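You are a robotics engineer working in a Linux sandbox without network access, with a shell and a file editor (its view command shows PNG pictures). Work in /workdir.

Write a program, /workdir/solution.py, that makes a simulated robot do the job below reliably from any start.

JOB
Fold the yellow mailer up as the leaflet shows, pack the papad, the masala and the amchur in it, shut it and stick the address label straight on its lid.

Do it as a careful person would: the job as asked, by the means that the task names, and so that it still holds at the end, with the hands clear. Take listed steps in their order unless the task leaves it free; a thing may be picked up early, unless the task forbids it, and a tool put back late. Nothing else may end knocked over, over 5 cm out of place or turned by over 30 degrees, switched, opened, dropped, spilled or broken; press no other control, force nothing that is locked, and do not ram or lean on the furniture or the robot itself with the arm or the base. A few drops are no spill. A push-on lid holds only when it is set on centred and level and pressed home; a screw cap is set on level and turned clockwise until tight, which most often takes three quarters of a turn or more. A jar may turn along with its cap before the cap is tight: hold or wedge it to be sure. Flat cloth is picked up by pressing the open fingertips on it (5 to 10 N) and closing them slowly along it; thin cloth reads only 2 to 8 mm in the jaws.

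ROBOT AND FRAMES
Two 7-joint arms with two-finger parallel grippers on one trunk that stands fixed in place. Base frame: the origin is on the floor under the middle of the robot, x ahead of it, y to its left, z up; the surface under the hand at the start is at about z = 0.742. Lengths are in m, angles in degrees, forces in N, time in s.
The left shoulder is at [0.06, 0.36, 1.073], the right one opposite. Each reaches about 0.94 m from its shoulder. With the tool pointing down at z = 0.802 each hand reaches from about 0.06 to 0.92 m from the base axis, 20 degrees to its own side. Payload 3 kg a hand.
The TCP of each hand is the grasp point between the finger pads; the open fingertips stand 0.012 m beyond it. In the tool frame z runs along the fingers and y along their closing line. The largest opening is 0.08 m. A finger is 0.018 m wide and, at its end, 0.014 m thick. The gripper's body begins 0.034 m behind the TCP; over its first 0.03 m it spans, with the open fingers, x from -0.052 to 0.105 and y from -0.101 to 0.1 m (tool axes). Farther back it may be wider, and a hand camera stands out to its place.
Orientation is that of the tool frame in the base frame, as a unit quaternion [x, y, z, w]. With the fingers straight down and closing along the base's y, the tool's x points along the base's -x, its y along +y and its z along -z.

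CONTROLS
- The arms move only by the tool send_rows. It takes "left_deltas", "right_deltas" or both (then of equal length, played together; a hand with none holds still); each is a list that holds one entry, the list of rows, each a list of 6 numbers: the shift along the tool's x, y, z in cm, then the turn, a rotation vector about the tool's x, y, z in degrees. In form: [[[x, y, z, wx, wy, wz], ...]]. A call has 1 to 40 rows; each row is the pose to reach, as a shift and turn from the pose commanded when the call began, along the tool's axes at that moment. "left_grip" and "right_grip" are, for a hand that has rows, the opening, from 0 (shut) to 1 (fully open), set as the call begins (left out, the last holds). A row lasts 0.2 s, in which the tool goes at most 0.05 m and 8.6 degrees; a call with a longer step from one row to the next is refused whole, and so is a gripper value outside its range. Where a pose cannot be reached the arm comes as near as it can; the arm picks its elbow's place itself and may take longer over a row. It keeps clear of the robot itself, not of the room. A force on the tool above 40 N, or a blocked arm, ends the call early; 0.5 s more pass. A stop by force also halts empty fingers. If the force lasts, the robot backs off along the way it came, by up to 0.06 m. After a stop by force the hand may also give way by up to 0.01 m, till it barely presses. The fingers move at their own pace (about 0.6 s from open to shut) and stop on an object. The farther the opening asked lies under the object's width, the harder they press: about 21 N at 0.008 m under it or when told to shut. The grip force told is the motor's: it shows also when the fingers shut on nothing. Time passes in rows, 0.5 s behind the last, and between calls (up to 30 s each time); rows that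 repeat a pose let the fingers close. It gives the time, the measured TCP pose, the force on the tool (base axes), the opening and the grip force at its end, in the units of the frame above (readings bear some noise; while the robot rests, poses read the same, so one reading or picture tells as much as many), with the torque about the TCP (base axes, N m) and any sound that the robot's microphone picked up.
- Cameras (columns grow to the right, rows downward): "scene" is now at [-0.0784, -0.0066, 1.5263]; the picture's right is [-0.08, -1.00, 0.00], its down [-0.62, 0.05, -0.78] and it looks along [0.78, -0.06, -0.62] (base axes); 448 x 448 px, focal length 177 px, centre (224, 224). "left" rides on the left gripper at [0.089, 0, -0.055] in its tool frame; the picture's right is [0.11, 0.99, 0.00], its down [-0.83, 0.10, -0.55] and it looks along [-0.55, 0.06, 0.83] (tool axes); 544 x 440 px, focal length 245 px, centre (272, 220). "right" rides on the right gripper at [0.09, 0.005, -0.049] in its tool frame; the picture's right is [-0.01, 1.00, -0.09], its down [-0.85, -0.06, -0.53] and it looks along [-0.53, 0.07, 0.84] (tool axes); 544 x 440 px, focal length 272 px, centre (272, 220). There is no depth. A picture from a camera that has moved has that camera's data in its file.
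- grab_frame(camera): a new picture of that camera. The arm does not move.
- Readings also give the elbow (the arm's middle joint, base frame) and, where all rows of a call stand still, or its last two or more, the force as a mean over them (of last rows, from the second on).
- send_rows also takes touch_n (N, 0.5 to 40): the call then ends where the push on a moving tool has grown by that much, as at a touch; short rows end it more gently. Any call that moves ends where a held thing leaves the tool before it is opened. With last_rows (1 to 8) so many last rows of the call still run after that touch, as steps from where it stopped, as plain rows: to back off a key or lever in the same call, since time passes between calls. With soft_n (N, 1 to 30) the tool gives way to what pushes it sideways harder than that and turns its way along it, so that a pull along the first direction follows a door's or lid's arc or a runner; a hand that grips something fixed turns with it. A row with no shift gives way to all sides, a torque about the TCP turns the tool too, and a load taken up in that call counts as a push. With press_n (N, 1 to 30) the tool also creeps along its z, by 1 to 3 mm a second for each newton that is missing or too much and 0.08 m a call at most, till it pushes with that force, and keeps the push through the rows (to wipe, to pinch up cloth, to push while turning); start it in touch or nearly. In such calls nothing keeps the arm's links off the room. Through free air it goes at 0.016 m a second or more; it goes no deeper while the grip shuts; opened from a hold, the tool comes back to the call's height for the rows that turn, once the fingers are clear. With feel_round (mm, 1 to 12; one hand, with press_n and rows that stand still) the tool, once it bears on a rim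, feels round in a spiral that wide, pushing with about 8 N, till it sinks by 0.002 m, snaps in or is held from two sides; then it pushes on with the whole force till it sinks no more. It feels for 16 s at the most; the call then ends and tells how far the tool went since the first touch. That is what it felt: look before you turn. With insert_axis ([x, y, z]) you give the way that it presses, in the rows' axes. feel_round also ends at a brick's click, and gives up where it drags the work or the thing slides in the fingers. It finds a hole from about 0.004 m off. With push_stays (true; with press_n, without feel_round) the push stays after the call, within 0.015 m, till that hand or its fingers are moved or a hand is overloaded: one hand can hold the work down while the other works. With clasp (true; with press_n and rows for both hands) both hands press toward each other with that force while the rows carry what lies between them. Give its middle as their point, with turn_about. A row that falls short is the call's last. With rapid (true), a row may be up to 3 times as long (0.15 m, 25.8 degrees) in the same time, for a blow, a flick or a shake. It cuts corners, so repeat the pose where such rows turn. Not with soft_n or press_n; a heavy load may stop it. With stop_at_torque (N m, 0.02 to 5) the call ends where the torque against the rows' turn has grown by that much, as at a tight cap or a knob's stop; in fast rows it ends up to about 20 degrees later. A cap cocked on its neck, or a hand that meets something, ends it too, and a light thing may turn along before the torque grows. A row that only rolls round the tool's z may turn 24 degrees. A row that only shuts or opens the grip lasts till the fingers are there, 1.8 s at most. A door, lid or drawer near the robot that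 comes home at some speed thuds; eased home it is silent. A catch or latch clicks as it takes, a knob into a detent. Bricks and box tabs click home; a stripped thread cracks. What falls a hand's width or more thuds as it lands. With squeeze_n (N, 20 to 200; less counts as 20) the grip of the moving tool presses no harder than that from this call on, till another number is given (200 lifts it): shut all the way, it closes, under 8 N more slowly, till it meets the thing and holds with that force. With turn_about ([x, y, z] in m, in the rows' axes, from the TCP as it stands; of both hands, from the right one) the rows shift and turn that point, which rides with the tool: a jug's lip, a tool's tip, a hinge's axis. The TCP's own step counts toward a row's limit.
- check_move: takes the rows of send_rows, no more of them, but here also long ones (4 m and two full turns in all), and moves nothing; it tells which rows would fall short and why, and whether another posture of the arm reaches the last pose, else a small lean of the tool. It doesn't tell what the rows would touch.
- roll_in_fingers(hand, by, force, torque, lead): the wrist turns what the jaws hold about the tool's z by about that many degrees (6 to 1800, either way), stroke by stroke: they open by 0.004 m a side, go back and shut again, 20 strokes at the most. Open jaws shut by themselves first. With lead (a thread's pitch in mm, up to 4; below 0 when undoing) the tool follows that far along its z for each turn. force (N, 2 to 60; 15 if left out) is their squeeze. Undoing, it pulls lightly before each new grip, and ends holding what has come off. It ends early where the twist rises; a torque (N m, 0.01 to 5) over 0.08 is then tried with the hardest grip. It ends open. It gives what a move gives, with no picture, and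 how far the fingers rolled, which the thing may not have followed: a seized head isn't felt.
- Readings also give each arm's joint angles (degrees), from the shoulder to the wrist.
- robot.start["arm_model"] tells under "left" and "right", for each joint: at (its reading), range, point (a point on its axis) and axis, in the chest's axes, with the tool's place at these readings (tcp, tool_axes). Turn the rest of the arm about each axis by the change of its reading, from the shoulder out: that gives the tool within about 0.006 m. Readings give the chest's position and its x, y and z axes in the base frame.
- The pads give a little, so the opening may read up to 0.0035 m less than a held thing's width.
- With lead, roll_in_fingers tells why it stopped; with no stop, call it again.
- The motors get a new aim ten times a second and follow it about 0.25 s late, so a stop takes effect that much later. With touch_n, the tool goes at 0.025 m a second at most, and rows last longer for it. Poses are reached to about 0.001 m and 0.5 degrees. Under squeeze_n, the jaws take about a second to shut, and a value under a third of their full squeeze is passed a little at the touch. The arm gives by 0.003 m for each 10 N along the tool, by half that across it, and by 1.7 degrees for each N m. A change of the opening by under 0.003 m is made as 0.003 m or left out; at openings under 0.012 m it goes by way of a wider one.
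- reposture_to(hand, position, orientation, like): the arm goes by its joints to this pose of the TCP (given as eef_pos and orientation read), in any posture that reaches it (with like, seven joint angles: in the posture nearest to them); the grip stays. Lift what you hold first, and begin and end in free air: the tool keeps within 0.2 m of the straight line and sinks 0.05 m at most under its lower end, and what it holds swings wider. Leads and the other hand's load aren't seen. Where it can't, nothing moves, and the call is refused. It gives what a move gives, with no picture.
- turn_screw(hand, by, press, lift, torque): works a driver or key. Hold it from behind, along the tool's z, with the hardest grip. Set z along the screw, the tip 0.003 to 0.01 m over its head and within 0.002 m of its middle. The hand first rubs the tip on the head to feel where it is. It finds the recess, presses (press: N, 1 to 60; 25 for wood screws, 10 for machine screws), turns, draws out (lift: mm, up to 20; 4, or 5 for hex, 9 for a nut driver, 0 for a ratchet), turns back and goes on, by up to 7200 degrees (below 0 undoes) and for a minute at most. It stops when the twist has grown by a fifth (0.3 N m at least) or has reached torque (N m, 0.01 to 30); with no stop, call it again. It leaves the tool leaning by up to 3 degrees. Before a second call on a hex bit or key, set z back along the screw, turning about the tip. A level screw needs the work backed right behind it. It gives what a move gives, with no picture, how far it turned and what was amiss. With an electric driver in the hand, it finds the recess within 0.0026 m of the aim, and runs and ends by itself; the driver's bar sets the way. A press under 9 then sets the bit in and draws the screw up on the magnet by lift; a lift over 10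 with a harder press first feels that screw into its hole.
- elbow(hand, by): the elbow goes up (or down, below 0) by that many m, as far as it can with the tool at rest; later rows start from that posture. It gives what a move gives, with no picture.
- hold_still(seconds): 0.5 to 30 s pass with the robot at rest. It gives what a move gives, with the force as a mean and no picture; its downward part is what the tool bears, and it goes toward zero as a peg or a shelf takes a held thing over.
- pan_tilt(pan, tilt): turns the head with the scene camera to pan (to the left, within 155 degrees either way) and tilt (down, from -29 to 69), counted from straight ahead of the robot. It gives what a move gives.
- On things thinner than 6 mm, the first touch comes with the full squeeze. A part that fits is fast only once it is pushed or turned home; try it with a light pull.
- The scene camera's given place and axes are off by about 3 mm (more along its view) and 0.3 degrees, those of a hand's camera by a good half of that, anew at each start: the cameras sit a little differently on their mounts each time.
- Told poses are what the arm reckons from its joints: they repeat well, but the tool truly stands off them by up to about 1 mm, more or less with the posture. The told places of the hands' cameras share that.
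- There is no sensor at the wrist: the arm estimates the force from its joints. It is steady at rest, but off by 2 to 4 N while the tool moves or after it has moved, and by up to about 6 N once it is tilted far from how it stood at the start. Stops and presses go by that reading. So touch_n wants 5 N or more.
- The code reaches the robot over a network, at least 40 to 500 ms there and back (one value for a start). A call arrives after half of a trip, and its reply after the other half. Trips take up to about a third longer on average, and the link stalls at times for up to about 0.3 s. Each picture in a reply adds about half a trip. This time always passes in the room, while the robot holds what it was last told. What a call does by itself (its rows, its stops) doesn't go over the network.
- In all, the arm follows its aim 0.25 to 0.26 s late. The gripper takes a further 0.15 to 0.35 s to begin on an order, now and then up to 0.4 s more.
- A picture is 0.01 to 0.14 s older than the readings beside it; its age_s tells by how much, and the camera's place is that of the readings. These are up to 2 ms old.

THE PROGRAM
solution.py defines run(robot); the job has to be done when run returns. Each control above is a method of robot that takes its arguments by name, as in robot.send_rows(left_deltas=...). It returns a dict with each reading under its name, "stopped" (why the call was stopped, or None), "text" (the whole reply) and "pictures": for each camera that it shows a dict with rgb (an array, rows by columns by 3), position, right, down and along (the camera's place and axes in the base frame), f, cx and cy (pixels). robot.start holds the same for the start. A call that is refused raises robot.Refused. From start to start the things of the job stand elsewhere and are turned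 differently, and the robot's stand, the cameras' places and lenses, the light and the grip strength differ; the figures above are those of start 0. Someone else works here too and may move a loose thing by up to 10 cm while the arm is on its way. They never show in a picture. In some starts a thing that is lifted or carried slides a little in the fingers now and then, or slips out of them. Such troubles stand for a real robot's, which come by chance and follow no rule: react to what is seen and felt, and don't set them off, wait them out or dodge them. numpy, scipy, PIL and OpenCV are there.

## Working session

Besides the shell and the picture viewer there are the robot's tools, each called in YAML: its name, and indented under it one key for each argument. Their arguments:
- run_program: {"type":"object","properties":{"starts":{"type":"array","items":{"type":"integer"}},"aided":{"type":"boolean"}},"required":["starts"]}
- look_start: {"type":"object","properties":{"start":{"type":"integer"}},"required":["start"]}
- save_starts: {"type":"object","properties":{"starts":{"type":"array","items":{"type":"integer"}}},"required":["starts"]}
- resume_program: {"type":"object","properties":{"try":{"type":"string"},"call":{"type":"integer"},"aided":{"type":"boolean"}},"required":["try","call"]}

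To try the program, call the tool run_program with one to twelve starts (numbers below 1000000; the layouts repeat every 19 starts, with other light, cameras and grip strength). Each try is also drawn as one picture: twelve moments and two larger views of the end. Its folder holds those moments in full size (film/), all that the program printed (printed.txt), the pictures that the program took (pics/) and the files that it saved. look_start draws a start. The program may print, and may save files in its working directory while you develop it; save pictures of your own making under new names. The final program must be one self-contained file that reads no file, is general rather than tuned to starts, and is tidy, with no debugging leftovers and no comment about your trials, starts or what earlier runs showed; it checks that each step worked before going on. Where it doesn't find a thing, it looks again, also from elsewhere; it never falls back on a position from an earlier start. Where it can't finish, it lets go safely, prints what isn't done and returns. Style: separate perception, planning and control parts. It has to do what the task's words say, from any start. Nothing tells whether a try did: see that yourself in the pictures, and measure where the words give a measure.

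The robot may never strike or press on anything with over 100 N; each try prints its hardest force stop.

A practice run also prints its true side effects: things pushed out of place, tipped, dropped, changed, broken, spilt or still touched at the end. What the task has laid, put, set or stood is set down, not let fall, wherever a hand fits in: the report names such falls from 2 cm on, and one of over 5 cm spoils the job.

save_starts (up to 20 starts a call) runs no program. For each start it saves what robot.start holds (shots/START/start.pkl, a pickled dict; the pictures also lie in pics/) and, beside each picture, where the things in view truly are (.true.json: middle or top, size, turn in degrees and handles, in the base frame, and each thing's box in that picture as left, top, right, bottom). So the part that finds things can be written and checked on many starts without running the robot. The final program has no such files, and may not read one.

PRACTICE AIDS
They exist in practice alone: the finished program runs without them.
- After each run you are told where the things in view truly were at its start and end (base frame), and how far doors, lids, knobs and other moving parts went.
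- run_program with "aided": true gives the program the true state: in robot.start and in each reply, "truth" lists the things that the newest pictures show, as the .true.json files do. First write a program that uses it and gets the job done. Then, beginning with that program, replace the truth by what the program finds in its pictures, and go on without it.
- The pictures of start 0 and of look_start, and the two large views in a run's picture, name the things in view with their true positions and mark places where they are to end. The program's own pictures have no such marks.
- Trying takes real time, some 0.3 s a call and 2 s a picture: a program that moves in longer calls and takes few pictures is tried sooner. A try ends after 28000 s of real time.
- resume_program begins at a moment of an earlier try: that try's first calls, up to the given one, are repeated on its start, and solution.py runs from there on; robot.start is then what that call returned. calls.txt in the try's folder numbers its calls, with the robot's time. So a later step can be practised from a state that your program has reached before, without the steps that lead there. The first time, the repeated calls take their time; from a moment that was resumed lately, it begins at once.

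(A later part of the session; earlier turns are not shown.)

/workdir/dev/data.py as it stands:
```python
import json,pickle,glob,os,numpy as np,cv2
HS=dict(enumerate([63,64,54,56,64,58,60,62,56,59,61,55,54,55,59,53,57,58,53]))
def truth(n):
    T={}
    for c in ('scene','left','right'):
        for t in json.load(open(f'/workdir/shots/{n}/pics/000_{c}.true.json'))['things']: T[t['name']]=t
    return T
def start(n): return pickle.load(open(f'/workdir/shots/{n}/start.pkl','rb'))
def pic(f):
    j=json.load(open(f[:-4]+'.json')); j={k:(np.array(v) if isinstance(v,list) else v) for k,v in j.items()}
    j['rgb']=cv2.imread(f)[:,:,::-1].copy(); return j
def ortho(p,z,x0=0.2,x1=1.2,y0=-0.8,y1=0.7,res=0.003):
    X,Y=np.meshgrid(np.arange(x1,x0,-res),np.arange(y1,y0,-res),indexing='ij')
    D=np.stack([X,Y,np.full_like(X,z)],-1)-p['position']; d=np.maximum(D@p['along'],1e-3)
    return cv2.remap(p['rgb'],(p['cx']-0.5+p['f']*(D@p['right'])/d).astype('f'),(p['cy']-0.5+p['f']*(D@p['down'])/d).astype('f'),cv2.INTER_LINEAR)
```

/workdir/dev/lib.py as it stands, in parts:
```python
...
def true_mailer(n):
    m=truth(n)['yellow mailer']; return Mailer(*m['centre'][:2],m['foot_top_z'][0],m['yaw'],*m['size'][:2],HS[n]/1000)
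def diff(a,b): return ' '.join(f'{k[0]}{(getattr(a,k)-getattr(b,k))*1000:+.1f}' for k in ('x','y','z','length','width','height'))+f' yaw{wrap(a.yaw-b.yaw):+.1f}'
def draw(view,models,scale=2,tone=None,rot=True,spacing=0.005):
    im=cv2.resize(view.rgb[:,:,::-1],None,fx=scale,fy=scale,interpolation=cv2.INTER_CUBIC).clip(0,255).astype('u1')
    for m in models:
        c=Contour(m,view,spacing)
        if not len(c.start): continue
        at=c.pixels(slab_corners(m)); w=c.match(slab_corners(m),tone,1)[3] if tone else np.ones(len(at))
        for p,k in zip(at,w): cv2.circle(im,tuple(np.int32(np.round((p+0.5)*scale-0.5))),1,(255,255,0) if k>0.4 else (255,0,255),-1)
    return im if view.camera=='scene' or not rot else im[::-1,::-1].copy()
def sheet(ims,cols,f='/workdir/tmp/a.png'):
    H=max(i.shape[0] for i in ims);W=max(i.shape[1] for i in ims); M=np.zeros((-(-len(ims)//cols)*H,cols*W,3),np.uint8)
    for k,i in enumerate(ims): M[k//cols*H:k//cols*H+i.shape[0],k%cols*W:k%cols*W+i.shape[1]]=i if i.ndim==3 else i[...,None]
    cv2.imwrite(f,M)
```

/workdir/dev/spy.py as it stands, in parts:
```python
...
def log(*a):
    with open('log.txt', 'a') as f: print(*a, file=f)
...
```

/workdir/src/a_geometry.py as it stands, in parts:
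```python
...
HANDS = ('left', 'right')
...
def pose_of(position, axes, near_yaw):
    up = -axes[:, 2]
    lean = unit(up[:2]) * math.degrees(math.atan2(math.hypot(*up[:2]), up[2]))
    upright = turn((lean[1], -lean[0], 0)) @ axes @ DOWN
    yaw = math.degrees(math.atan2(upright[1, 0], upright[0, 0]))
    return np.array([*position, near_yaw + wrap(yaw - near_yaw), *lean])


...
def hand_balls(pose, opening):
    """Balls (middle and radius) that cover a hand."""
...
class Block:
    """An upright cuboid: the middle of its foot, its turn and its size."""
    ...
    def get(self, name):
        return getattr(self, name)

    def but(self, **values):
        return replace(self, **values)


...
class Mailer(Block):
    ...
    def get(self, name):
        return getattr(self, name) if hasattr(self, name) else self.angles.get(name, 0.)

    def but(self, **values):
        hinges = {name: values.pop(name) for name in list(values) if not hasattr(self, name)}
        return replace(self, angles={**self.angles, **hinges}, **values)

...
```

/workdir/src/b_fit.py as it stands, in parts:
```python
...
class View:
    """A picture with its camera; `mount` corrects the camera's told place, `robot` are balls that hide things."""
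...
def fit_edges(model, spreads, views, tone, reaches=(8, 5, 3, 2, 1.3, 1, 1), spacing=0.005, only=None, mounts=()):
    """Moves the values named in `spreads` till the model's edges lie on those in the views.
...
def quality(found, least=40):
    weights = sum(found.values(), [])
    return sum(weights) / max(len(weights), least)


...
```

run_program:
  starts: [10,11,12,13,14,15,16,17,18]
  aided: true

```text
start 10: the program ran to its end; ended at 73 s after 39 calls; force stops 0; side effects: none; picture: runs/063_start10/film.png
truly, at the start (base frame, m): yellow mailer middle [0.453, -0.186, 0.732], turned -55.0 degrees; papad middle [0.606, 0.092, 0.739], turned 74.0 degrees; yellow mailer inside top [0.457, -0.184, 0.734], turned -55.0 degrees; masala middle [0.515, 0.133, 0.741], turned -119.0 degrees; amchur middle [0.669, 0.17, 0.741], turned 61.0 degrees; address label middle [0.511, -0.513, 0.806], turned -91.0 degrees; yellow mailer right wall top middle [0.539, -0.308, 0.732], turned to -0.0 degrees (shut 90.0, open 0.0); yellow mailer right inner wall middle [0.558, -0.335, 0.732], turned to -0.0 degrees (shut 90.0, open 0.0); yellow mailer right outer wall middle [0.52, -0.281, 0.732], turned to -0.0 degrees (shut 90.0, open 0.0); yellow mailer right front ear middle [0.446, -0.32, 0.732], turned to -0.0 degrees (shut 90.0, open 0.0); label feeder middle [0.556, -0.514, 0.768], turned -91.0 degrees; yellow mailer right back ear middle [0.582, -0.224, 0.732], turned to 0.0 degrees (shut 90.0, open 0.0); yellow mailer left lid wing middle [0.536, -0.011, 0.732], turned to 0.0 degrees (shut 90.0, open 0.0); yellow mailer tuck flap middle [0.656, -0.043, 0.732], turned to -0.0 degrees (shut 90.0, open 0.0); yellow mailer front wall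 middle [0.384, -0.235, 0.732], turned to 0.0 degrees (shut 90.0, open 0.0); yellow mailer back wall middle [0.523, -0.137, 0.732], turned to -0.0 degrees (shut 90.0, open 0.0)
truly, at the end (base frame, m): papad middle [0.606, 0.092, 0.739], turned 74.0 degrees; masala middle [0.515, 0.133, 0.741], turned -119.0 degrees; amchur middle [0.669, 0.17, 0.741], turned 61.0 degrees
truly, parts that move: yellow mailer right wall top turns from 90 (shut) to 0 (open) degrees: -0 at the start, -0 to -0 on the way, -0 at the end; yellow mailer right inner wall turns from 90 (shut) to 0 (open) degrees: -0 at the start, -0 to -0 on the way, -0 at the end; yellow mailer right outer wall turns from 90 (shut) to 0 (open) degrees: -0 at the start, -0 to -0 on the way, 0 at the end; yellow mailer right front ear turns from 90 (shut) to 0 (open) degrees: -0 at the start, -0 to -0 on the way, 0 at the end; yellow mailer right back ear turns from 90 (shut) to 0 (open) degrees: 0 at the start, 0 to 0 on the way, 0 at the end; yellow mailer left lid wing turns from 90 (shut) to 0 (open) degrees: 0 at the start, 0 to 0 on the way, 0 at the end; yellow mailer tuck flap turns from 90 (shut) to 0 (open) degrees: -0 at the start, -0 to -0 on the way, -0 at the end; yellow mailer front wall turns from 90 (shut) to 0 (open) degrees: 0 at the start, 0 to 0 on the way, 0 at the end

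start 11: the program ran to its end; ended at 69 s after 39 calls; force stops 0; side effects: none; picture: runs/063_start11/film.png
truly, at the start (base frame, m): yellow mailer middle [0.6, -0.261, 0.74], turned 27.0 degrees; papad middle [0.69, 0.031, 0.748], turned 87.0 degrees; yellow mailer inside top [0.599, -0.257, 0.741], turned 27.0 degrees; masala middle [0.817, 0.105, 0.749], turned -166.0 degrees; amchur middle [0.78, -0.087, 0.748], turned 135.0 degrees; address label middle [0.629, -0.625, 0.814], turned -101.0 degrees; yellow mailer left wall top middle [0.47, -0.327, 0.74], turned to -0.0 degrees (shut 90.0, open 0.0); yellow mailer tuck flap middle [0.494, -0.05, 0.74], turned to -0.0 degrees (shut 90.0, open 0.0); yellow mailer left inner wall middle [0.442, -0.341, 0.74], turned to -0.0 degrees (shut 90.0, open 0.0); yellow mailer left outer wall middle [0.497, -0.313, 0.74], turned to -0.0 degrees (shut 90.0, open 0.0); yellow mailer left back ear middle [0.469, -0.238, 0.74], turned to 0.0 degrees (shut 90.0, open 0.0); yellow mailer left front ear middle [0.541, -0.38, 0.74], turned to -0.0 degrees (shut 90.0, open 0.0); yellow mailer right lid wing middle [0.614, -0.074, 0.74], turned to 0.0 degrees (shut 90.0, open 0.0); yellow mailer left lid wing middle [0.442, -0.161, 0.74], turned to 0.0 degrees (shut 90.0, open 0.0); yellow mailer lid middle [0.528, -0.118, 0.74], turned to -0.0 degrees (shut 90.0, open 0.0); yellow mailer back wall middle [0.564, -0.188, 0.74], turned to -0.0 degrees (shut 90.0, open 0.0)
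truly, at the end (base frame, m): yellow mailer middle [0.601, -0.261, 0.74], turned 27.0 degrees; papad middle [0.69, 0.031, 0.748], turned 87.0 degrees; masala middle [0.817, 0.105, 0.749], turned -166.0 degrees; amchur middle [0.78, -0.087, 0.748], turned 135.0 degrees
truly, parts that move: yellow mailer left wall top turns from 90 (shut) to 0 (open) degrees: -0 at the start, -0 to -0 on the way, -0 at the end; yellow mailer tuck flap turns from 90 (shut) to 0 (open) degrees: -0 at the start, -0 to -0 on the way, -0 at the end; yellow mailer left inner wall turns from 90 (shut) to 0 (open) degrees: -0 at the start, -0 to -0 on the way, -0 at the end; yellow mailer left outer wall turns from 90 (shut) to 0 (open) degrees: -0 at the start, -0 to -0 on the way, 0 at the end; yellow mailer left back ear turns from 90 (shut) to 0 (open) degrees: 0 at the start, 0 to 0 on the way, 0 at the end; yellow mailer left front ear turns from 90 (shut) to 0 (open) degrees: -0 at the start, -0 to -0 on the way, 0 at the end; yellow mailer right lid wing turns from 90 (shut) to 0 (open) degrees: 0 at the start, 0 to 0 on the way, 0 at the end; yellow mailer left lid wing turns from 90 (shut) to 0 (open) degrees: 0 at the start, 0 to 0 on the way, 0 at the end

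start 12: the program ran to its end; ended at 70 s after 39 calls; force stops 0; side effects: none; picture: runs/063_start12/film.png
truly, at the start (base frame, m): yellow mailer middle [0.499, 0.002, 0.74], turned -89.0 degrees; papad middle [0.478, 0.264, 0.748], turned 58.0 degrees; yellow mailer inside top [0.503, 0.002, 0.742], turned -89.0 degrees; masala middle [0.614, 0.383, 0.749], turned -118.0 degrees; amchur middle [0.48, 0.421, 0.749], turned 93.0 degrees; address label middle [0.695, -0.302, 0.814], turned -103.0 degrees; label feeder middle [0.739, -0.311, 0.776], turned -103.0 degrees; yellow mailer right lid wing middle [0.657, -0.097, 0.74], turned to 0.0 degrees (shut 90.0, open 0.0); yellow mailer right back ear middle [0.579, -0.11, 0.74], turned to 0.0 degrees (shut 90.0, open 0.0); yellow mailer left inner wall middle [0.495, 0.184, 0.74], turned to -0.0 degrees (shut 90.0, open 0.0); yellow mailer right inner wall middle [0.504, -0.179, 0.74], turned to 0.0 degrees (shut 90.0, open 0.0); yellow mailer right wall top middle [0.503, -0.15, 0.74], turned to -0.0 degrees (shut 90.0, open 0.0); yellow mailer right outer wall middle [0.503, -0.12, 0.74], turned to -0.0 degrees (shut 90.0, open 0.0); yellow mailer left wall top middle [0.495, 0.154, 0.74], turned to -0.0 degrees (shut 90.0, open 0.0); yellow mailer lid middle [0.654, 0.006, 0.74], turned to -0.0 degrees (shut 90.0, open 0.0); yellow mailer back wall middle [0.578, 0.004, 0.74], turned to -0.0 degrees (shut 90.0, open 0.0)
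truly, at the end (base frame, m): papad middle [0.478, 0.264, 0.748], turned 58.0 degrees; masala middle [0.614, 0.383, 0.749], turned -118.0 degrees; amchur middle [0.48, 0.421, 0.749], turned 93.0 degrees
truly, parts that move: yellow mailer right lid wing turns from 90 (shut) to 0 (open) degrees: 0 at the start, 0 to 0 on the way, 0 at the end; yellow mailer right back ear turns from 90 (shut) to 0 (open) degrees: 0 at the start, 0 to 0 on the way, 0 at the end; yellow mailer left inner wall turns from 90 (shut) to 0 (open) degrees: -0 at the start, -0 to -0 on the way, -0 at the end; yellow mailer right inner wall turns from 90 (shut) to 0 (open) degrees: 0 at the start, 0 to 0 on the way, -0 at the end; yellow mailer right wall top turns from 90 (shut) to 0 (open) degrees: -0 at the start, -0 to -0 on the way, -0 at the end; yellow mailer right outer wall turns from 90 (shut) to 0 (open) degrees: -0 at the start, -0 to -0 on the way, 0 at the end; yellow mailer left wall top turns from 90 (shut) to 0 (open) degrees: -0 at the start, -0 to -0 on the way, -0 at the end; yellow mailer lid turns from 90 (shut) to 0 (open) degrees: -0 at the start, -0 to -0 on the way, 0 at the end

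start 13: the program ran to its end; ended at 83 s after 39 calls; force stops 0; side effects: none; picture: runs/063_start13/film.png
truly, at the start (base frame, m): yellow mailer middle [0.721, -0.013, 0.733], turned 64.0 degrees; papad middle [0.802, 0.337, 0.741], turned 59.0 degrees; yellow mailer inside top [0.717, -0.012, 0.735], turned 64.0 degrees; masala middle [0.71, 0.343, 0.742], turned -147.0 degrees; amchur middle [0.718, 0.251, 0.742], turned -22.0 degrees; address label middle [0.636, -0.282, 0.807], turned -111.0 degrees; yellow mailer tuck flap middle [0.511, 0.087, 0.733], turned to -0.0 degrees (shut 90.0, open 0.0); yellow mailer right lid wing middle [0.618, 0.14, 0.733], turned to 0.0 degrees (shut 90.0, open 0.0); yellow mailer lid middle [0.578, 0.055, 0.733], turned to -0.0 degrees (shut 90.0, open 0.0); yellow mailer left back ear middle [0.605, -0.074, 0.733], turned to 0.0 degrees (shut 90.0, open 0.0); yellow mailer left wall top middle [0.659, -0.143, 0.733], turned to -0.0 degrees (shut 90.0, open 0.0); yellow mailer left inner wall middle [0.646, -0.17, 0.733], turned to 0.0 degrees (shut 90.0, open 0.0); yellow mailer left outer wall middle [0.672, -0.116, 0.733], turned to -0.0 degrees (shut 90.0, open 0.0); yellow mailer left lid wing middle [0.537, -0.03, 0.733], turned to 0.0 degrees (shut 90.0, open 0.0); yellow mailer right back ear middle [0.695, 0.115, 0.733], turned to 0.0 degrees (shut 90.0, open 0.0); label feeder middle [0.678, -0.298, 0.769], turned -111.0 degrees
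truly, at the end (base frame, m): yellow mailer middle [0.722, -0.013, 0.733], turned 64.0 degrees; papad middle [0.802, 0.337, 0.741], turned 59.0 degrees; masala middle [0.71, 0.343, 0.742], turned -147.0 degrees; amchur middle [0.718, 0.251, 0.742], turned -22.0 degrees
truly, parts that move: yellow mailer tuck flap turns from 90 (shut) to 0 (open) degrees: -0 at the start, -0 to -0 on the way, -0 at the end; yellow mailer right lid wing turns from 90 (shut) to 0 (open) degrees: 0 at the start, 0 to 0 on the way, 0 at the end; yellow mailer lid turns from 90 (shut) to 0 (open) degrees: -0 at the start, -0 to -0 on the way, -0 at the end; yellow mailer left back ear turns from 90 (shut) to 0 (open) degrees: 0 at the start, 0 to 0 on the way, 0 at the end; yellow mailer left wall top turns from 90 (shut) to 0 (open) degrees: -0 at the start, -0 to -0 on the way, -0 at the end; yellow mailer left inner wall turns from 90 (shut) to 0 (open) degrees: 0 at the start, 0 to 0 on the way, -0 at the end; yellow mailer left outer wall turns from 90 (shut) to 0 (open) degrees: -0 at the start, -0 to -0 on the way, 0 at the end; yellow mailer left lid wing turns from 90 (shut) to 0 (open) degrees: 0 at the start, 0 to 0 on the way, 0 at the end

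start 14: the program ran to its end; ended at 68 s after 39 calls; force stops 0; side effects: none; picture: runs/063_start14/film.png
truly, at the start (base frame, m): yellow mailer middle [0.519, 0.13, 0.75], turned -119.0 degrees; papad middle [0.534, 0.441, 0.757], turned -22.0 degrees; yellow mailer inside top [0.523, 0.128, 0.752], turned -119.0 degrees; masala middle [0.685, 0.381, 0.759], turned 148.0 degrees; amchur middle [0.445, 0.396, 0.758], turned -7.0 degrees; address label middle [0.748, -0.248, 0.824], turned -48.0 degrees; yellow mailer left front ear middle [0.501, 0.266, 0.75], turned to -0.0 degrees (shut 90.0, open 0.0); yellow mailer right back ear middle [0.536, -0.006, 0.75], turned to 0.0 degrees (shut 90.0, open 0.0); yellow mailer right lid wing middle [0.614, -0.039, 0.75], turned to 0.0 degrees (shut 90.0, open 0.0); yellow mailer left wall top middle [0.594, 0.265, 0.75], turned to -0.0 degrees (shut 90.0, open 0.0); yellow mailer left inner wall middle [0.61, 0.293, 0.75], turned to -0.0 degrees (shut 90.0, open 0.0); yellow mailer left outer wall middle [0.578, 0.235, 0.75], turned to -0.0 degrees (shut 90.0, open 0.0); yellow mailer front wall middle [0.446, 0.17, 0.75], turned to 0.0 degrees (shut 90.0, open 0.0); yellow mailer back wall middle [0.592, 0.089, 0.75], turned to -0.0 degrees (shut 90.0, open 0.0); yellow mailer lid middle [0.663, 0.05, 0.75], turned to -0.0 degrees (shut 90.0, open 0.0); yellow mailer right outer wall middle [0.46, 0.025, 0.75], turned to -0.0 degrees (shut 90.0, open 0.0)
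truly, at the end (base frame, m): yellow mailer middle [0.519, 0.13, 0.75], turned -119.0 degrees; papad middle [0.534, 0.441, 0.757], turned -22.0 degrees; masala middle [0.685, 0.381, 0.759], turned 148.0 degrees; amchur middle [0.445, 0.396, 0.758], turned -7.0 degrees
truly, parts that move: yellow mailer left front ear turns from 90 (shut) to 0 (open) degrees: -0 at the start, -0 to -0 on the way, 0 at the end; yellow mailer right back ear turns from 90 (shut) to 0 (open) degrees: 0 at the start, 0 to 0 on the way, 0 at the end; yellow mailer right lid wing turns from 90 (shut) to 0 (open) degrees: 0 at the start, 0 to 0 on the way, 0 at the end; yellow mailer left wall top turns from 90 (shut) to 0 (open) degrees: -0 at the start, -0 to -0 on the way, -0 at the end; yellow mailer left inner wall turns from 90 (shut) to 0 (open) degrees: -0 at the start, -0 to -0 on the way, -0 at the end; yellow mailer left outer wall turns from 90 (shut) to 0 (open) degrees: -0 at the start, -0 to -0 on the way, 0 at the end; yellow mailer front wall turns from 90 (shut) to 0 (open) degrees: 0 at the start, 0 to 0 on the way, 0 at the end; yellow mailer back wall turns from 90 (shut) to 0 (open) degrees: -0 at the start, -0 to -0 on the way, -0 at the end

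start 15: the program ran to its end; ended at 75 s after 39 calls; force stops 0; side effects: none; picture: runs/063_start15/film.png
truly, at the start (base frame, m): yellow mailer middle [0.492, -0.24, 0.749], turned 34.0 degrees; papad middle [0.432, 0.181, 0.757], turned 159.0 degrees; yellow mailer inside top [0.489, -0.236, 0.751], turned 34.0 degrees; masala middle [0.62, 0.139, 0.757], turned -125.0 degrees; amchur middle [0.61, 0.037, 0.758], turned -157.0 degrees; address label middle [0.507, -0.499, 0.823], turned -143.0 degrees; yellow mailer left outer wall middle [0.393, -0.307, 0.749], turned to -0.0 degrees (shut 90.0, open 0.0); yellow mailer left front ear middle [0.443, -0.369, 0.749], turned to -0.0 degrees (shut 90.0, open 0.0); yellow mailer left wall top middle [0.369, -0.324, 0.749], turned to -0.0 degrees (shut 90.0, open 0.0); yellow mailer front wall middle [0.537, -0.306, 0.749], turned to 0.0 degrees (shut 90.0, open 0.0); yellow mailer left inner wall middle [0.345, -0.34, 0.749], turned to 0.0 degrees (shut 90.0, open 0.0); yellow mailer left back ear middle [0.354, -0.239, 0.749], turned to 0.0 degrees (shut 90.0, open 0.0); yellow mailer back wall middle [0.446, -0.174, 0.749], turned to -0.0 degrees (shut 90.0, open 0.0); yellow mailer left lid wing middle [0.319, -0.166, 0.749], turned to 0.0 degrees (shut 90.0, open 0.0); yellow mailer right front ear middle [0.629, -0.241, 0.749], turned to -0.0 degrees (shut 90.0, open 0.0); yellow mailer lid middle [0.402, -0.109, 0.749], turned to -0.0 degrees (shut 90.0, open 0.0)
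truly, at the end (base frame, m): yellow mailer middle [0.492, -0.24, 0.749], turned 34.0 degrees; masala middle [0.62, 0.139, 0.757], turned -125.0 degrees; amchur middle [0.61, 0.037, 0.758], turned -157.0 degrees
truly, parts that move: yellow mailer left outer wall turns from 90 (shut) to 0 (open) degrees: -0 at the start, -0 to -0 on the way, 0 at the end; yellow mailer left front ear turns from 90 (shut) to 0 (open) degrees: -0 at the start, -0 to -0 on the way, 0 at the end; yellow mailer left wall top turns from 90 (shut) to 0 (open) degrees: -0 at the start, -0 to -0 on the way, -0 at the end; yellow mailer front wall turns from 90 (shut) to 0 (open) degrees: 0 at the start, 0 to 0 on the way, 0 at the end; yellow mailer left inner wall turns from 90 (shut) to 0 (open) degrees: 0 at the start, 0 to 0 on the way, -0 at the end; yellow mailer left back ear turns from 90 (shut) to 0 (open) degrees: 0 at the start, 0 to 0 on the way, 0 at the end; yellow mailer back wall turns from 90 (shut) to 0 (open) degrees: -0 at the start, -0 to -0 on the way, -0 at the end; yellow mailer left lid wing turns from 90 (shut) to 0 (open) degrees: 0 at the start, 0 to 0 on the way, 0 at the end

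start 16: the program ran to its end; ended at 84 s after 39 calls; force stops 0; side effects: none; picture: runs/063_start16/film.png
truly, at the start (base frame, m): yellow mailer middle [0.62, 0.014, 0.743], turned -120.0 degrees; papad middle [0.606, 0.406, 0.75], turned 152.0 degrees; yellow mailer inside top [0.624, 0.012, 0.745], turned -120.0 degrees; masala middle [0.721, 0.282, 0.751], turned 67.0 degrees; amchur middle [0.557, 0.223, 0.752], turned 109.0 degrees; address label middle [0.732, -0.323, 0.817], turned -100.0 degrees; yellow mailer right back ear middle [0.64, -0.116, 0.743], turned to 0.0 degrees (shut 90.0, open 0.0); yellow mailer right lid wing middle [0.72, -0.15, 0.743], turned to 0.0 degrees (shut 90.0, open 0.0); yellow mailer right outer wall middle [0.564, -0.081, 0.743], turned to -0.0 degrees (shut 90.0, open 0.0); yellow mailer right wall top middle [0.548, -0.109, 0.743], turned to -0.0 degrees (shut 90.0, open 0.0); yellow mailer back wall middle [0.694, -0.029, 0.743], turned to -0.0 degrees (shut 90.0, open 0.0); yellow mailer right inner wall middle [0.532, -0.137, 0.743], turned to -0.0 degrees (shut 90.0, open 0.0); yellow mailer lid middle [0.766, -0.071, 0.743], turned to -0.0 degrees (shut 90.0, open 0.0); label feeder middle [0.777, -0.331, 0.779], turned -100.0 degrees; yellow mailer tuck flap middle [0.834, -0.111, 0.743], turned to -0.0 degrees (shut 90.0, open 0.0); yellow mailer right front ear middle [0.496, -0.032, 0.743], turned to -0.0 degrees (shut 90.0, open 0.0)
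truly, at the end (base frame, m): yellow mailer middle [0.621, 0.015, 0.743], turned -120.0 degrees; papad middle [0.606, 0.406, 0.75], turned 152.0 degrees; yellow mailer inside top [0.625, 0.012, 0.745], turned -120.0 degrees; masala middle [0.721, 0.282, 0.751], turned 67.0 degrees; amchur middle [0.557, 0.223, 0.752], turned 109.0 degrees
truly, parts that move: yellow mailer right back ear turns from 90 (shut) to 0 (open) degrees: 0 at the start, 0 to 0 on the way, 0 at the end; yellow mailer right lid wing turns from 90 (shut) to 0 (open) degrees: 0 at the start, 0 to 0 on the way, 0 at the end; yellow mailer right outer wall turns from 90 (shut) to 0 (open) degrees: -0 at the start, -0 to -0 on the way, 0 at the end; yellow mailer right wall top turns from 90 (shut) to 0 (open) degrees: -0 at the start, -0 to -0 on the way, -0 at the end; yellow mailer back wall turns from 90 (shut) to 0 (open) degrees: -0 at the start, -0 to -0 on the way, -0 at the end; yellow mailer right inner wall turns from 90 (shut) to 0 (open) degrees: -0 at the start, -0 to -0 on the way, -0 at the end; yellow mailer lid turns from 90 (shut) to 0 (open) degrees: -0 at the start, -0 to -0 on the way, 0 at the end; yellow mailer tuck flap turns from 90 (shut) to 0 (open) degrees: -0 at the start, -0 to -0 on the way, -0 at the end

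start 17: the program ran to its end; ended at 67 s after 40 calls; force stops 1, the hardest at 40 N; side effects: none; picture: runs/063_start17/film.png
truly, at the start (base frame, m): yellow mailer middle [0.421, -0.297, 0.748], turned -85.0 degrees; papad middle [0.637, -0.011, 0.756], turned -112.0 degrees; yellow mailer inside top [0.426, -0.297, 0.749], turned -85.0 degrees; masala middle [0.548, -0.099, 0.757], turned 20.0 degrees; amchur middle [0.563, 0.06, 0.757], turned -123.0 degrees; address label middle [0.411, -0.587, 0.822], turned -130.0 degrees; label feeder middle [0.446, -0.617, 0.784], turned -130.0 degrees; yellow mailer right inner wall middle [0.437, -0.48, 0.748], turned to -0.0 degrees (shut 90.0, open 0.0); yellow mailer right wall top middle [0.435, -0.449, 0.748], turned to -0.0 degrees (shut 90.0, open 0.0); yellow mailer right outer wall middle [0.432, -0.417, 0.748], turned to -0.0 degrees (shut 90.0, open 0.0); yellow mailer right back ear middle [0.513, -0.402, 0.748], turned to 0.0 degrees (shut 90.0, open 0.0); yellow mailer right front ear middle [0.349, -0.416, 0.748], turned to -0.0 degrees (shut 90.0, open 0.0); yellow mailer right lid wing middle [0.596, -0.384, 0.748], turned to 0.0 degrees (shut 90.0, open 0.0); yellow mailer back wall middle [0.505, -0.29, 0.748], turned to -0.0 degrees (shut 90.0, open 0.0); yellow mailer front wall middle [0.338, -0.305, 0.748], turned to 0.0 degrees (shut 90.0, open 0.0); yellow mailer lid middle [0.587, -0.283, 0.748], turned to -0.0 degrees (shut 90.0, open 0.0)
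truly, at the end (base frame, m): papad middle [0.637, -0.011, 0.756], turned -112.0 degrees; masala middle [0.548, -0.099, 0.757], turned 20.0 degrees; amchur middle [0.563, 0.06, 0.757], turned -123.0 degrees
truly, parts that move: yellow mailer right inner wall turns from 90 (shut) to 0 (open) degrees: -0 at the start, -0 to -0 on the way, -0 at the end; yellow mailer right wall top turns from 90 (shut) to 0 (open) degrees: -0 at the start, -0 to -0 on the way, -0 at the end; yellow mailer right outer wall turns from 90 (shut) to 0 (open) degrees: -0 at the start, -0 to -0 on the way, 0 at the end; yellow mailer right back ear turns from 90 (shut) to 0 (open) degrees: 0 at the start, 0 to 0 on the way, 0 at the end; yellow mailer right front ear turns from 90 (shut) to 0 (open) degrees: -0 at the start, -0 to -0 on the way, 0 at the end; yellow mailer right lid wing turns from 90 (shut) to 0 (open) degrees: 0 at the start, 0 to 0 on the way, 0 at the end; yellow mailer back wall turns from 90 (shut) to 0 (open) degrees: -0 at the start, -0 to -0 on the way, -0 at the end; yellow mailer front wall turns from 90 (shut) to 0 (open) degrees: 0 at the start, 0 to 0 on the way, 0 at the end

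start 18: the program ran to its end; ended at 78 s after 39 calls; force stops 0; side effects: none; picture: runs/063_start18/film.png
truly, at the start (base frame, m): yellow mailer middle [0.598, -0.146, 0.749], turned -167.0 degrees; papad middle [0.704, 0.206, 0.756], turned -25.0 degrees; yellow mailer inside top [0.599, -0.15, 0.751], turned -167.0 degrees; masala middle [0.504, 0.01, 0.757], turned 159.0 degrees; amchur middle [0.587, 0.18, 0.758], turned 114.0 degrees; address label middle [0.419, -0.544, 0.823], turned -79.0 degrees; yellow mailer right back ear middle [0.517, -0.245, 0.749], turned to 0.0 degrees (shut 90.0, open 0.0); yellow mailer right outer wall middle [0.492, -0.17, 0.749], turned to -0.0 degrees (shut 90.0, open 0.0); yellow mailer right wall top middle [0.462, -0.177, 0.749], turned to -0.0 degrees (shut 90.0, open 0.0); yellow mailer right lid wing middle [0.546, -0.32, 0.749], turned to 0.0 degrees (shut 90.0, open 0.0); yellow mailer right inner wall middle [0.434, -0.184, 0.749], turned to -0.0 degrees (shut 90.0, open 0.0); yellow mailer back wall middle [0.616, -0.223, 0.749], turned to -0.0 degrees (shut 90.0, open 0.0); yellow mailer lid middle [0.634, -0.3, 0.749], turned to -0.0 degrees (shut 90.0, open 0.0); yellow mailer right front ear middle [0.481, -0.092, 0.749], turned to -0.0 degrees (shut 90.0, open 0.0); yellow mailer front wall middle [0.58, -0.068, 0.749], turned to 0.0 degrees (shut 90.0, open 0.0); yellow mailer tuck flap middle [0.651, -0.372, 0.749], turned to -0.0 degrees (shut 90.0, open 0.0)
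truly, at the end (base frame, m): yellow mailer middle [0.598, -0.146, 0.749], turned -167.0 degrees; papad middle [0.704, 0.206, 0.756], turned -25.0 degrees; masala middle [0.504, 0.01, 0.757], turned 159.0 degrees; amchur middle [0.587, 0.18, 0.758], turned 114.0 degrees
truly, parts that move: yellow mailer right back ear turns from 90 (shut) to 0 (open) degrees: 0 at the start, 0 to 0 on the way, 0 at the end; yellow mailer right outer wall turns from 90 (shut) to 0 (open) degrees: -0 at the start, -0 to -0 on the way, 0 at the end; yellow mailer right wall top turns from 90 (shut) to 0 (open) degrees: -0 at the start, -0 to -0 on the way, -0 at the end; yellow mailer right lid wing turns from 90 (shut) to 0 (open) degrees: 0 at the start, 0 to 0 on the way, 0 at the end; yellow mailer right inner wall turns from 90 (shut) to 0 (open) degrees: -0 at the start, -0 to -0 on the way, -0 at the end; yellow mailer back wall turns from 90 (shut) to 0 (open) degrees: -0 at the start, -0 to -0 on the way, -0 at the end; yellow mailer lid turns from 90 (shut) to 0 (open) degrees: -0 at the start, -0 to -0 on the way, 0 at the end; yellow mailer right front ear turns from 90 (shut) to 0 (open) degrees: -0 at the start, -0 to -0 on the way, 0 at the end
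```

```bash
cd /workdir; for d in runs/06[123]_*; do grep -v "changed by as much" $d/log.txt | sed -E 's/([0-9]\.[0-9]{4})[0-9]+/\1/; s/touch//' | cut -c1-150 | tr '\n' '|' | sed "s#^#${d#*start}: #"; echo; done
cat >> dev/lib.py <<'E'
def load(d,mounts=None):
    """views of a run, each with .raw (last reading) and .T (truth so far)"""
    mounts={c:np.zeros(6) for c in ('left','right','scene')} if mounts is None else mounts
    fs=sorted([f for f in glob.glob(d+'/pics/*.png') if '/000_' not in f],key=lambda f:int(os.path.basename(f).split('_')[0])); out=[]; T={}
    for l in open(d+'/raw.jsonl'):
        r=json.loads(l); fresh={t['name'].replace('yellow mailer ',''):t for t in r.get('truth',[])}; T={**T,**fresh}
        if 'left_eef_pos' in r: last=r
        if r['call']=='grab_frame' and fs:
            f=fs.pop(0); c=f[:-4].split('_')[-1]
            poses={h:pose_of(np.array(last[h+'_eef_pos']),Rotation.from_quat(last[h+'_orientation']).as_matrix(),0) for h in HANDS}
            v=View(c,pic(f),mounts[c],np.vstack([hand_balls(poses[h],last[h+'_gripper_width']) for h in HANDS])); v.raw=last; v.T=T; v.fresh=fresh; v.where=r['where']; v.n=r['n']; v.poses=poses; out.append(v)
    return out
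def survey_dir(n): return glob.glob(f'/workdir/runs/06[123]_start{n}')[0]
def tblock(t): return Block(*t['centre'][:2],t['foot_top_z'][0],t['yaw'],*t['size'])
E
cat > tmp/t.py <<'E'
exec(open('/workdir/dev/lib.py').read())
C={}
for n in range(19):
    V=load(survey_dir(n)); t=time.time(); T=true_mailer(n)
    z=np.mean([float(l.split()[2]) for l in open(survey_dir(n)+'/log.txt') if 'touch' in l])
    m=T.but(z=z,x=T.x+0.008,yaw=T.yaw+1,length=T.length+0.004)
    m,f=fit_edges(m,dict(x=.03,y=.03,yaw=8,length=.015,width=.006,height=.005),V[:6],blank_edge,mounts=('left','right','scene'))
    m2,f2=fit_edges(m,dict(x=.03,y=.03,yaw=8,length=.015,width=.006,height=.005),V[6:9],blank_edge,mounts=('right',))
    print(n,diff(m,T),'|',diff(m2,T),round(quality(f),2),round(time.time()-t,1),(V[0].mount[:3]*1000).round(1))
    C[n]=(m,{v.camera:v.mount for v in V})
pickle.dump(C,open('tmp/cal.pkl','wb'))
sheet([draw(v,[m],1.7,blank_edge) for v in V[3:5]],2)
E
python3 tmp/t.py
```

```text
4: left  0.7359 [0.736, 0.739] [ 0.1 -0.3  2.3]|right  0.7363 [0.736, 0.739] [-2.  -1.5  7.1]|
0: left  0.7424 [0.742, 0.746] [-0.8 -0.6  1.4]|right  0.7422 [0.742, 0.746] [-0.2  0.2  0.8]|
1: left  0.7407 [0.741, 0.744] [ 0.8 -0.2  0.4]|right  0.7409 [0.741, 0.744] [ 1.2 -0.8  0.7]|
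2: left  0.7339 [0.734, 0.737] [-0.9  0.6  1.4]|right  0.7337 [0.734, 0.737] [-0.7 -0.8  0.5]|
3: left  0.7378 [0.737, 0.741] [ 0.  -0.2  0.7]|right  0.7373 [0.737, 0.74] [-1.3 -0.6  2.4]|
5: left  0.7438 [0.744, 0.747] [1.1 2.1 0.3]|right  0.7426 [0.744, 0.747] [-1.3 -1.9  2.3]|
6: left  0.7316 [0.731, 0.735] [-0.6  0.7  0.1]|right  0.7308 [0.731, 0.735] [-1.8 -1.2  2. ]|
7: left  0.7345 [0.735, 0.738] [-0.1  2.2  0.5]|right  0.7346 [0.735, 0.738] [0.  0.4 2.2]|
8: left  0.7314 [0.732, 0.735] [-0.7  0.2  0.6]|right  0.7307 [0.732, 0.735] [ 2.7 -0.6  4.9]|
9: left  0.7357 [0.735, 0.739] [0.2 2.8 0.8]|right  0.7351 [0.735, 0.738] [-1.3  0.1  0.9]|
10: left  0.7303 [0.731, 0.734] [-0.6  2.   0.7]|right  0.7304 [0.731, 0.734] [0.6 0.1 1.4]|
11: [14] ## [] left hand out of reach,  row 13 (row 13: the arm is stretched; short by 0.013 m and 6.0 degrees)|[15] ## [] left hand out of reach,  row 7 (row 7: the arm is stretched; short by 0.003 m and 0.0 degrees)|left  0.7728 [0.738, 0.741] [ 0.5 -0.9  1.2]|[16] ## [] left hand out of reach,  row 5 (row 5: the arm is stretched; short by 0.033 m and 1.0 degrees)|right  0.7372 [0.738, 0.741] [0.7 1.1 0. ]|
12: left  0.7383 [0.739, 0.742] [ 1.   0.1 -0.4]|right  0.7382 [0.739, 0.742] [-0.3  0.4  1.7]|
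13: left  0.7311 [0.732, 0.735] [-1.2  1.9 -0.2]|right  0.7311 [0.732, 0.735] [0.1 0.5 0.6]|
14: left  0.7484 [0.749, 0.752] [ 1.8 -0.3 -0.9]|right  0.7483 [0.749, 0.752] [-0.9  0.  -0.8]|
15: left  0.7482 [0.748, 0.751] [-1.1  0.7  1.1]|right  0.7478 [0.748, 0.751] [-1.9 -0.8  1.9]|
16: left  0.7412 [0.742, 0.745] [-1.1  0.   1.1]|right  0.7421 [0.742, 0.745] [ 0.9 -0.6 -0.1]|
17: left  0.7463 [0.746, 0.75] [0.2 0.3 1. ]|[31] STOP [] stopped in row 13 (right hand): the force on the tool passed its limit at 40 N (the readings are from after the stop); the command|right  0.7465 [0.746, 0.749] [-0.2 -0.8  3.3]|
18: left  0.7474 [0.748, 0.751] [ 1.2 -0.7  0.1]|right  0.7476 [0.748, 0.751] [-1.1  0.   0.2]|Traceback (most recent call last):
  File "/workdir/tmp/t.py", line 8, in <module>
    m2,f2=fit_edges(m,dict(x=.03,y=.03,yaw=8,length=.015,width=.006,height=.005),V[6:9],blank_edge,mounts=('right',))
          ~~~~~~~~~^^^^^^^^^^^^^^^^^^^^^^^^^^^^^^^^^^^^^^^^^^^^^^^^^^^^^^^^^^^^^^^^^^^^^^^^^^^^^^^^^^^^^^^^^^^^^^^^^^
  File "/workdir/src/b_fit.py", line 160, in fit_edges
    next(view for view in views if view.camera == camera).mount[:] += by * MOUNT_SPREAD
    ~~~~^^^^^^^^^^^^^^^^^^^^^^^^^^^^^^^^^^^^^^^^^^^^^^^^^
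StopIteration
```

View /workdir/tmp/a.png

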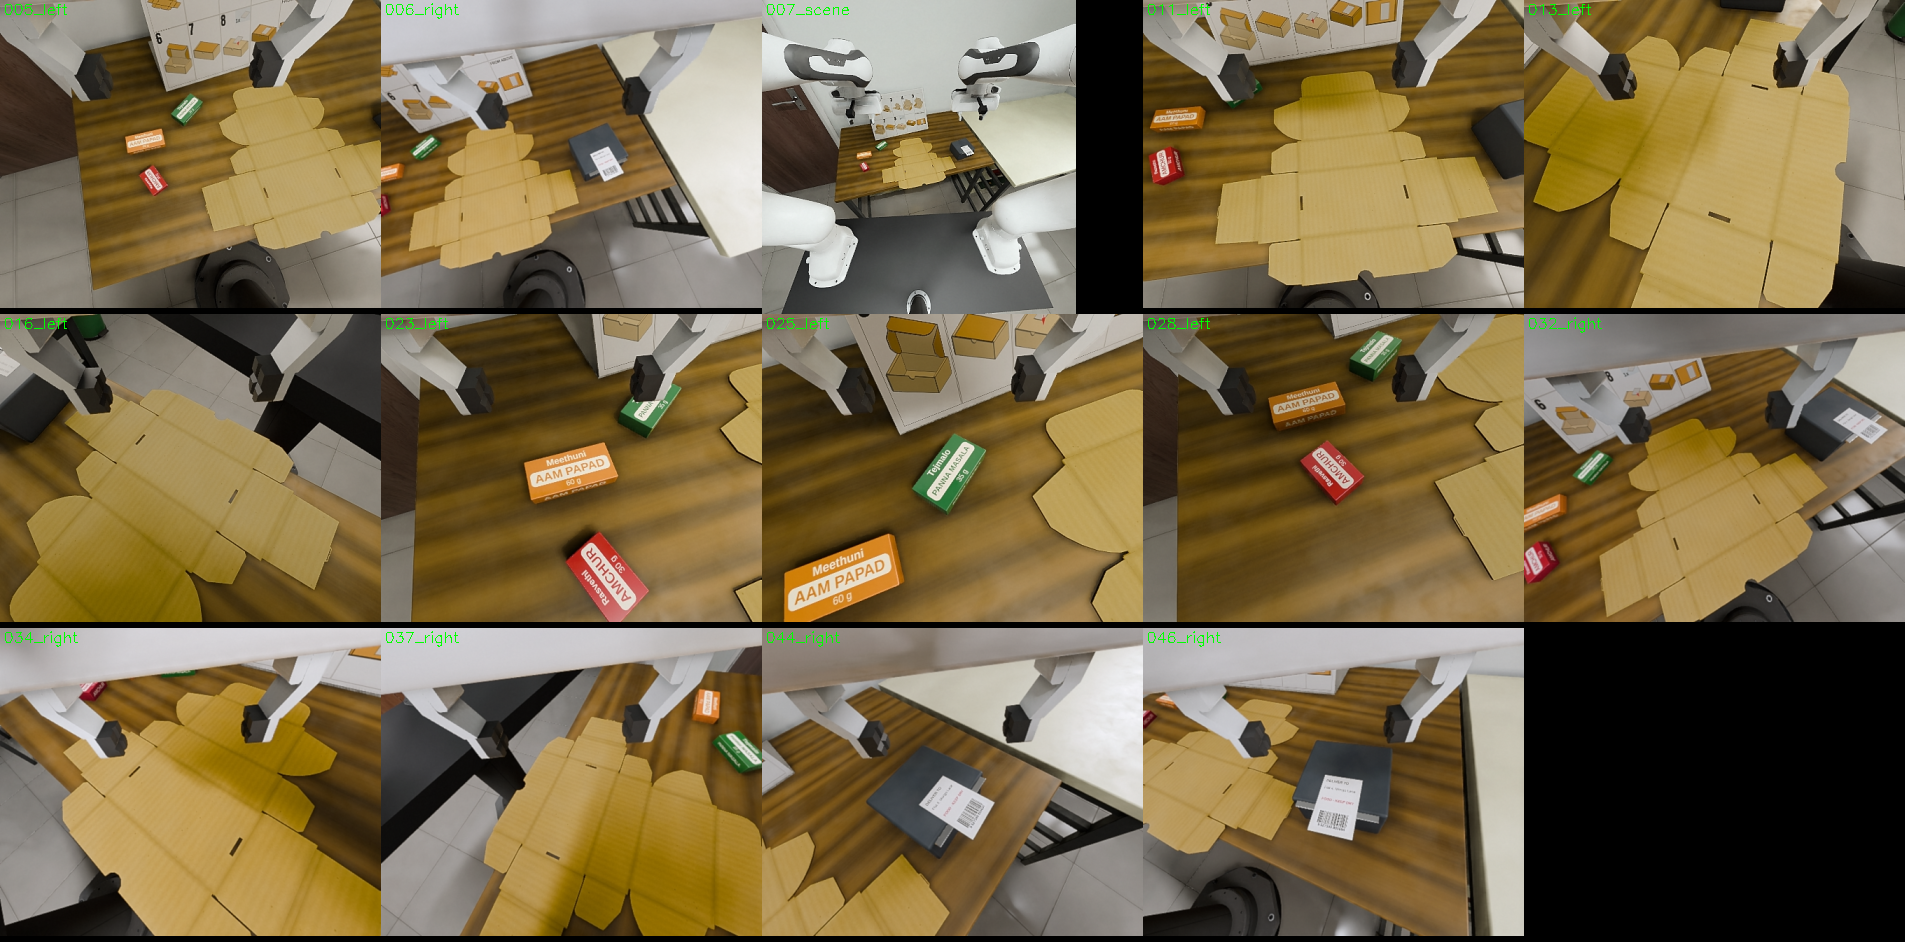

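```bash
cd /workdir && cat > tmp/t.py <<'E'
exec(open('/workdir/dev/lib.py').read())
C={}
for n in range(19):
    V=load(survey_dir(n)); t=time.time(); T=true_mailer(n)
    z=[float(l.split()[2]) for l in open(survey_dir(n)+'/log.txt') if 'right touch' in l][0]+0.0005
    m=T.but(z=0.742,x=T.x+0.008,yaw=T.yaw+1,length=T.length+0.004); S=dict(x=.03,y=.03,yaw=8,length=.015,width=.006,height=.005)
    m,f=fit_edges(m,dict(S,z=0.01),V[:3],blank_edge)
    m2,f2=fit_edges(m.but(z=z),S,V[:6]+V[9:12],blank_edge,mounts=('left','right','scene'))
    print(n,diff(m,T),'|',diff(m2,T),round(quality(f2),2),round(time.time()-t,1))
    C[n]=(m2,{v.camera:v.mount for v in V})
pickle.dump({n:(vars(m),k) for n,(m,k) in C.items()},open('tmp/cal.pkl','wb'))
sheet([draw(v,[m2],1.7,blank_edge) for v in V[3:5]],2)
E
python3 tmp/t.py
```

```text
0 x+1.1 y+0.0 z+1.2 l+2.0 w+1.5 h-0.2 yaw-0.4 | x-0.4 y-0.4 z+0.7 l+1.3 w+1.7 h+0.0 yaw-0.5 0.83 0.5
1 x-0.7 y-0.7 z+2.6 l-0.1 w+1.0 h-0.9 yaw-0.1 | x-0.1 y-0.4 z+0.4 l+0.7 w+1.6 h-0.4 yaw-0.2 0.86 0.5
2 x-0.1 y-0.1 z+1.3 l+2.0 w+0.9 h-0.5 yaw-0.2 | x-0.6 y+0.4 z+0.2 l+2.2 w+1.7 h-0.2 yaw-0.1 0.82 0.5
3 x+1.0 y-0.9 z+3.0 l+0.9 w+0.7 h-0.3 yaw-0.1 | x-0.3 y-0.2 z+0.9 l+1.0 w+1.2 h-0.2 yaw-0.1 0.84 0.5
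4 x+0.4 y+0.7 z+3.8 l-1.3 w+0.9 h-0.1 yaw+0.0 | x-0.1 y+0.6 z+0.8 l+1.0 w+2.2 h+0.4 yaw+0.1 0.82 0.6
5 x-0.3 y-2.6 z+2.1 l-0.2 w+2.4 h-0.1 yaw-0.1 | x-0.6 y+0.0 z-0.9 l+1.0 w+2.0 h-0.1 yaw-0.1 0.82 0.6
6 x+0.5 y+0.7 z-1.7 l+2.2 w+2.4 h-0.3 yaw+0.2 | x-0.5 y-0.5 z+0.3 l+2.2 w+2.2 h-0.1 yaw+0.2 0.83 0.5
7 x+1.3 y+0.2 z-1.5 l+2.4 w+2.5 h+0.7 yaw+0.3 | x-0.3 y-0.3 z+0.2 l+1.9 w+1.8 h+0.4 yaw+0.3 0.83 0.6
8 x-2.6 y-2.1 z+3.2 l+0.9 w+0.7 h-1.0 yaw+0.3 | x-2.0 y-1.1 z-0.8 l+1.8 w+1.4 h-0.4 yaw+0.3 0.79 0.5
9 x-1.1 y+4.0 z+0.9 l+1.5 w+2.2 h+1.0 yaw+0.3 | x+0.7 y+1.1 z+0.6 l+2.2 w+2.1 h+1.3 yaw+0.2 0.8 0.5
10 x-2.5 y-2.9 z+1.0 l+1.1 w+1.6 h-0.3 yaw+0.3 | x-0.1 y-1.1 z-0.1 l+2.1 w+2.0 h+0.0 yaw+0.2 0.81 0.5
11 x+0.3 y-1.4 z+1.1 l+1.6 w+1.4 h+0.6 yaw-0.3 | x-0.6 y-1.1 z-0.3 l+1.9 w+1.5 h+0.6 yaw-0.4 0.81 0.5
12 x+0.2 y+0.2 z-0.1 l+1.3 w+1.3 h-0.2 yaw+0.6 | x-0.3 y-0.0 z-0.3 l+1.5 w+1.8 h-0.0 yaw+0.5 0.83 0.6
13 x-0.7 y-0.9 z-0.4 l+0.4 w-0.1 h-0.4 yaw+0.5 | x-0.1 y-1.2 z-0.4 l+1.0 w+0.6 h-0.4 yaw+0.4 0.82 0.5
14 x-0.7 y-0.8 z-0.2 l+0.7 w+1.1 h+1.3 yaw-0.1 | x-0.3 y+0.4 z-0.2 l+1.4 w+1.8 h+1.6 yaw-0.1 0.84 0.6
15 x+1.7 y+0.5 z+0.1 l+2.7 w+0.8 h-0.5 yaw+0.3 | x+0.3 y-0.5 z+0.3 l+1.9 w+0.7 h-0.6 yaw+0.4 0.77 0.5
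16 x-0.3 y-0.3 z+3.7 l+2.0 w+1.1 h+1.1 yaw-0.2 | x-0.1 y+0.7 z+0.6 l+2.1 w+1.3 h+1.3 yaw-0.3 0.82 0.5
17 x+3.4 y-1.9 z-4.6 l+2.0 w+2.9 h+0.1 yaw+0.2 | x+0.6 y-0.9 z+1.0 l+2.3 w+2.3 h-0.2 yaw-0.0 0.84 0.6
18 x+1.0 y-0.7 z-0.0 l+2.0 w+1.2 h+0.4 yaw+0.1 | x+0.6 y+1.6 z+0.1 l+2.4 w+1.7 h+0.7 yaw+0.1 0.8 0.5
```

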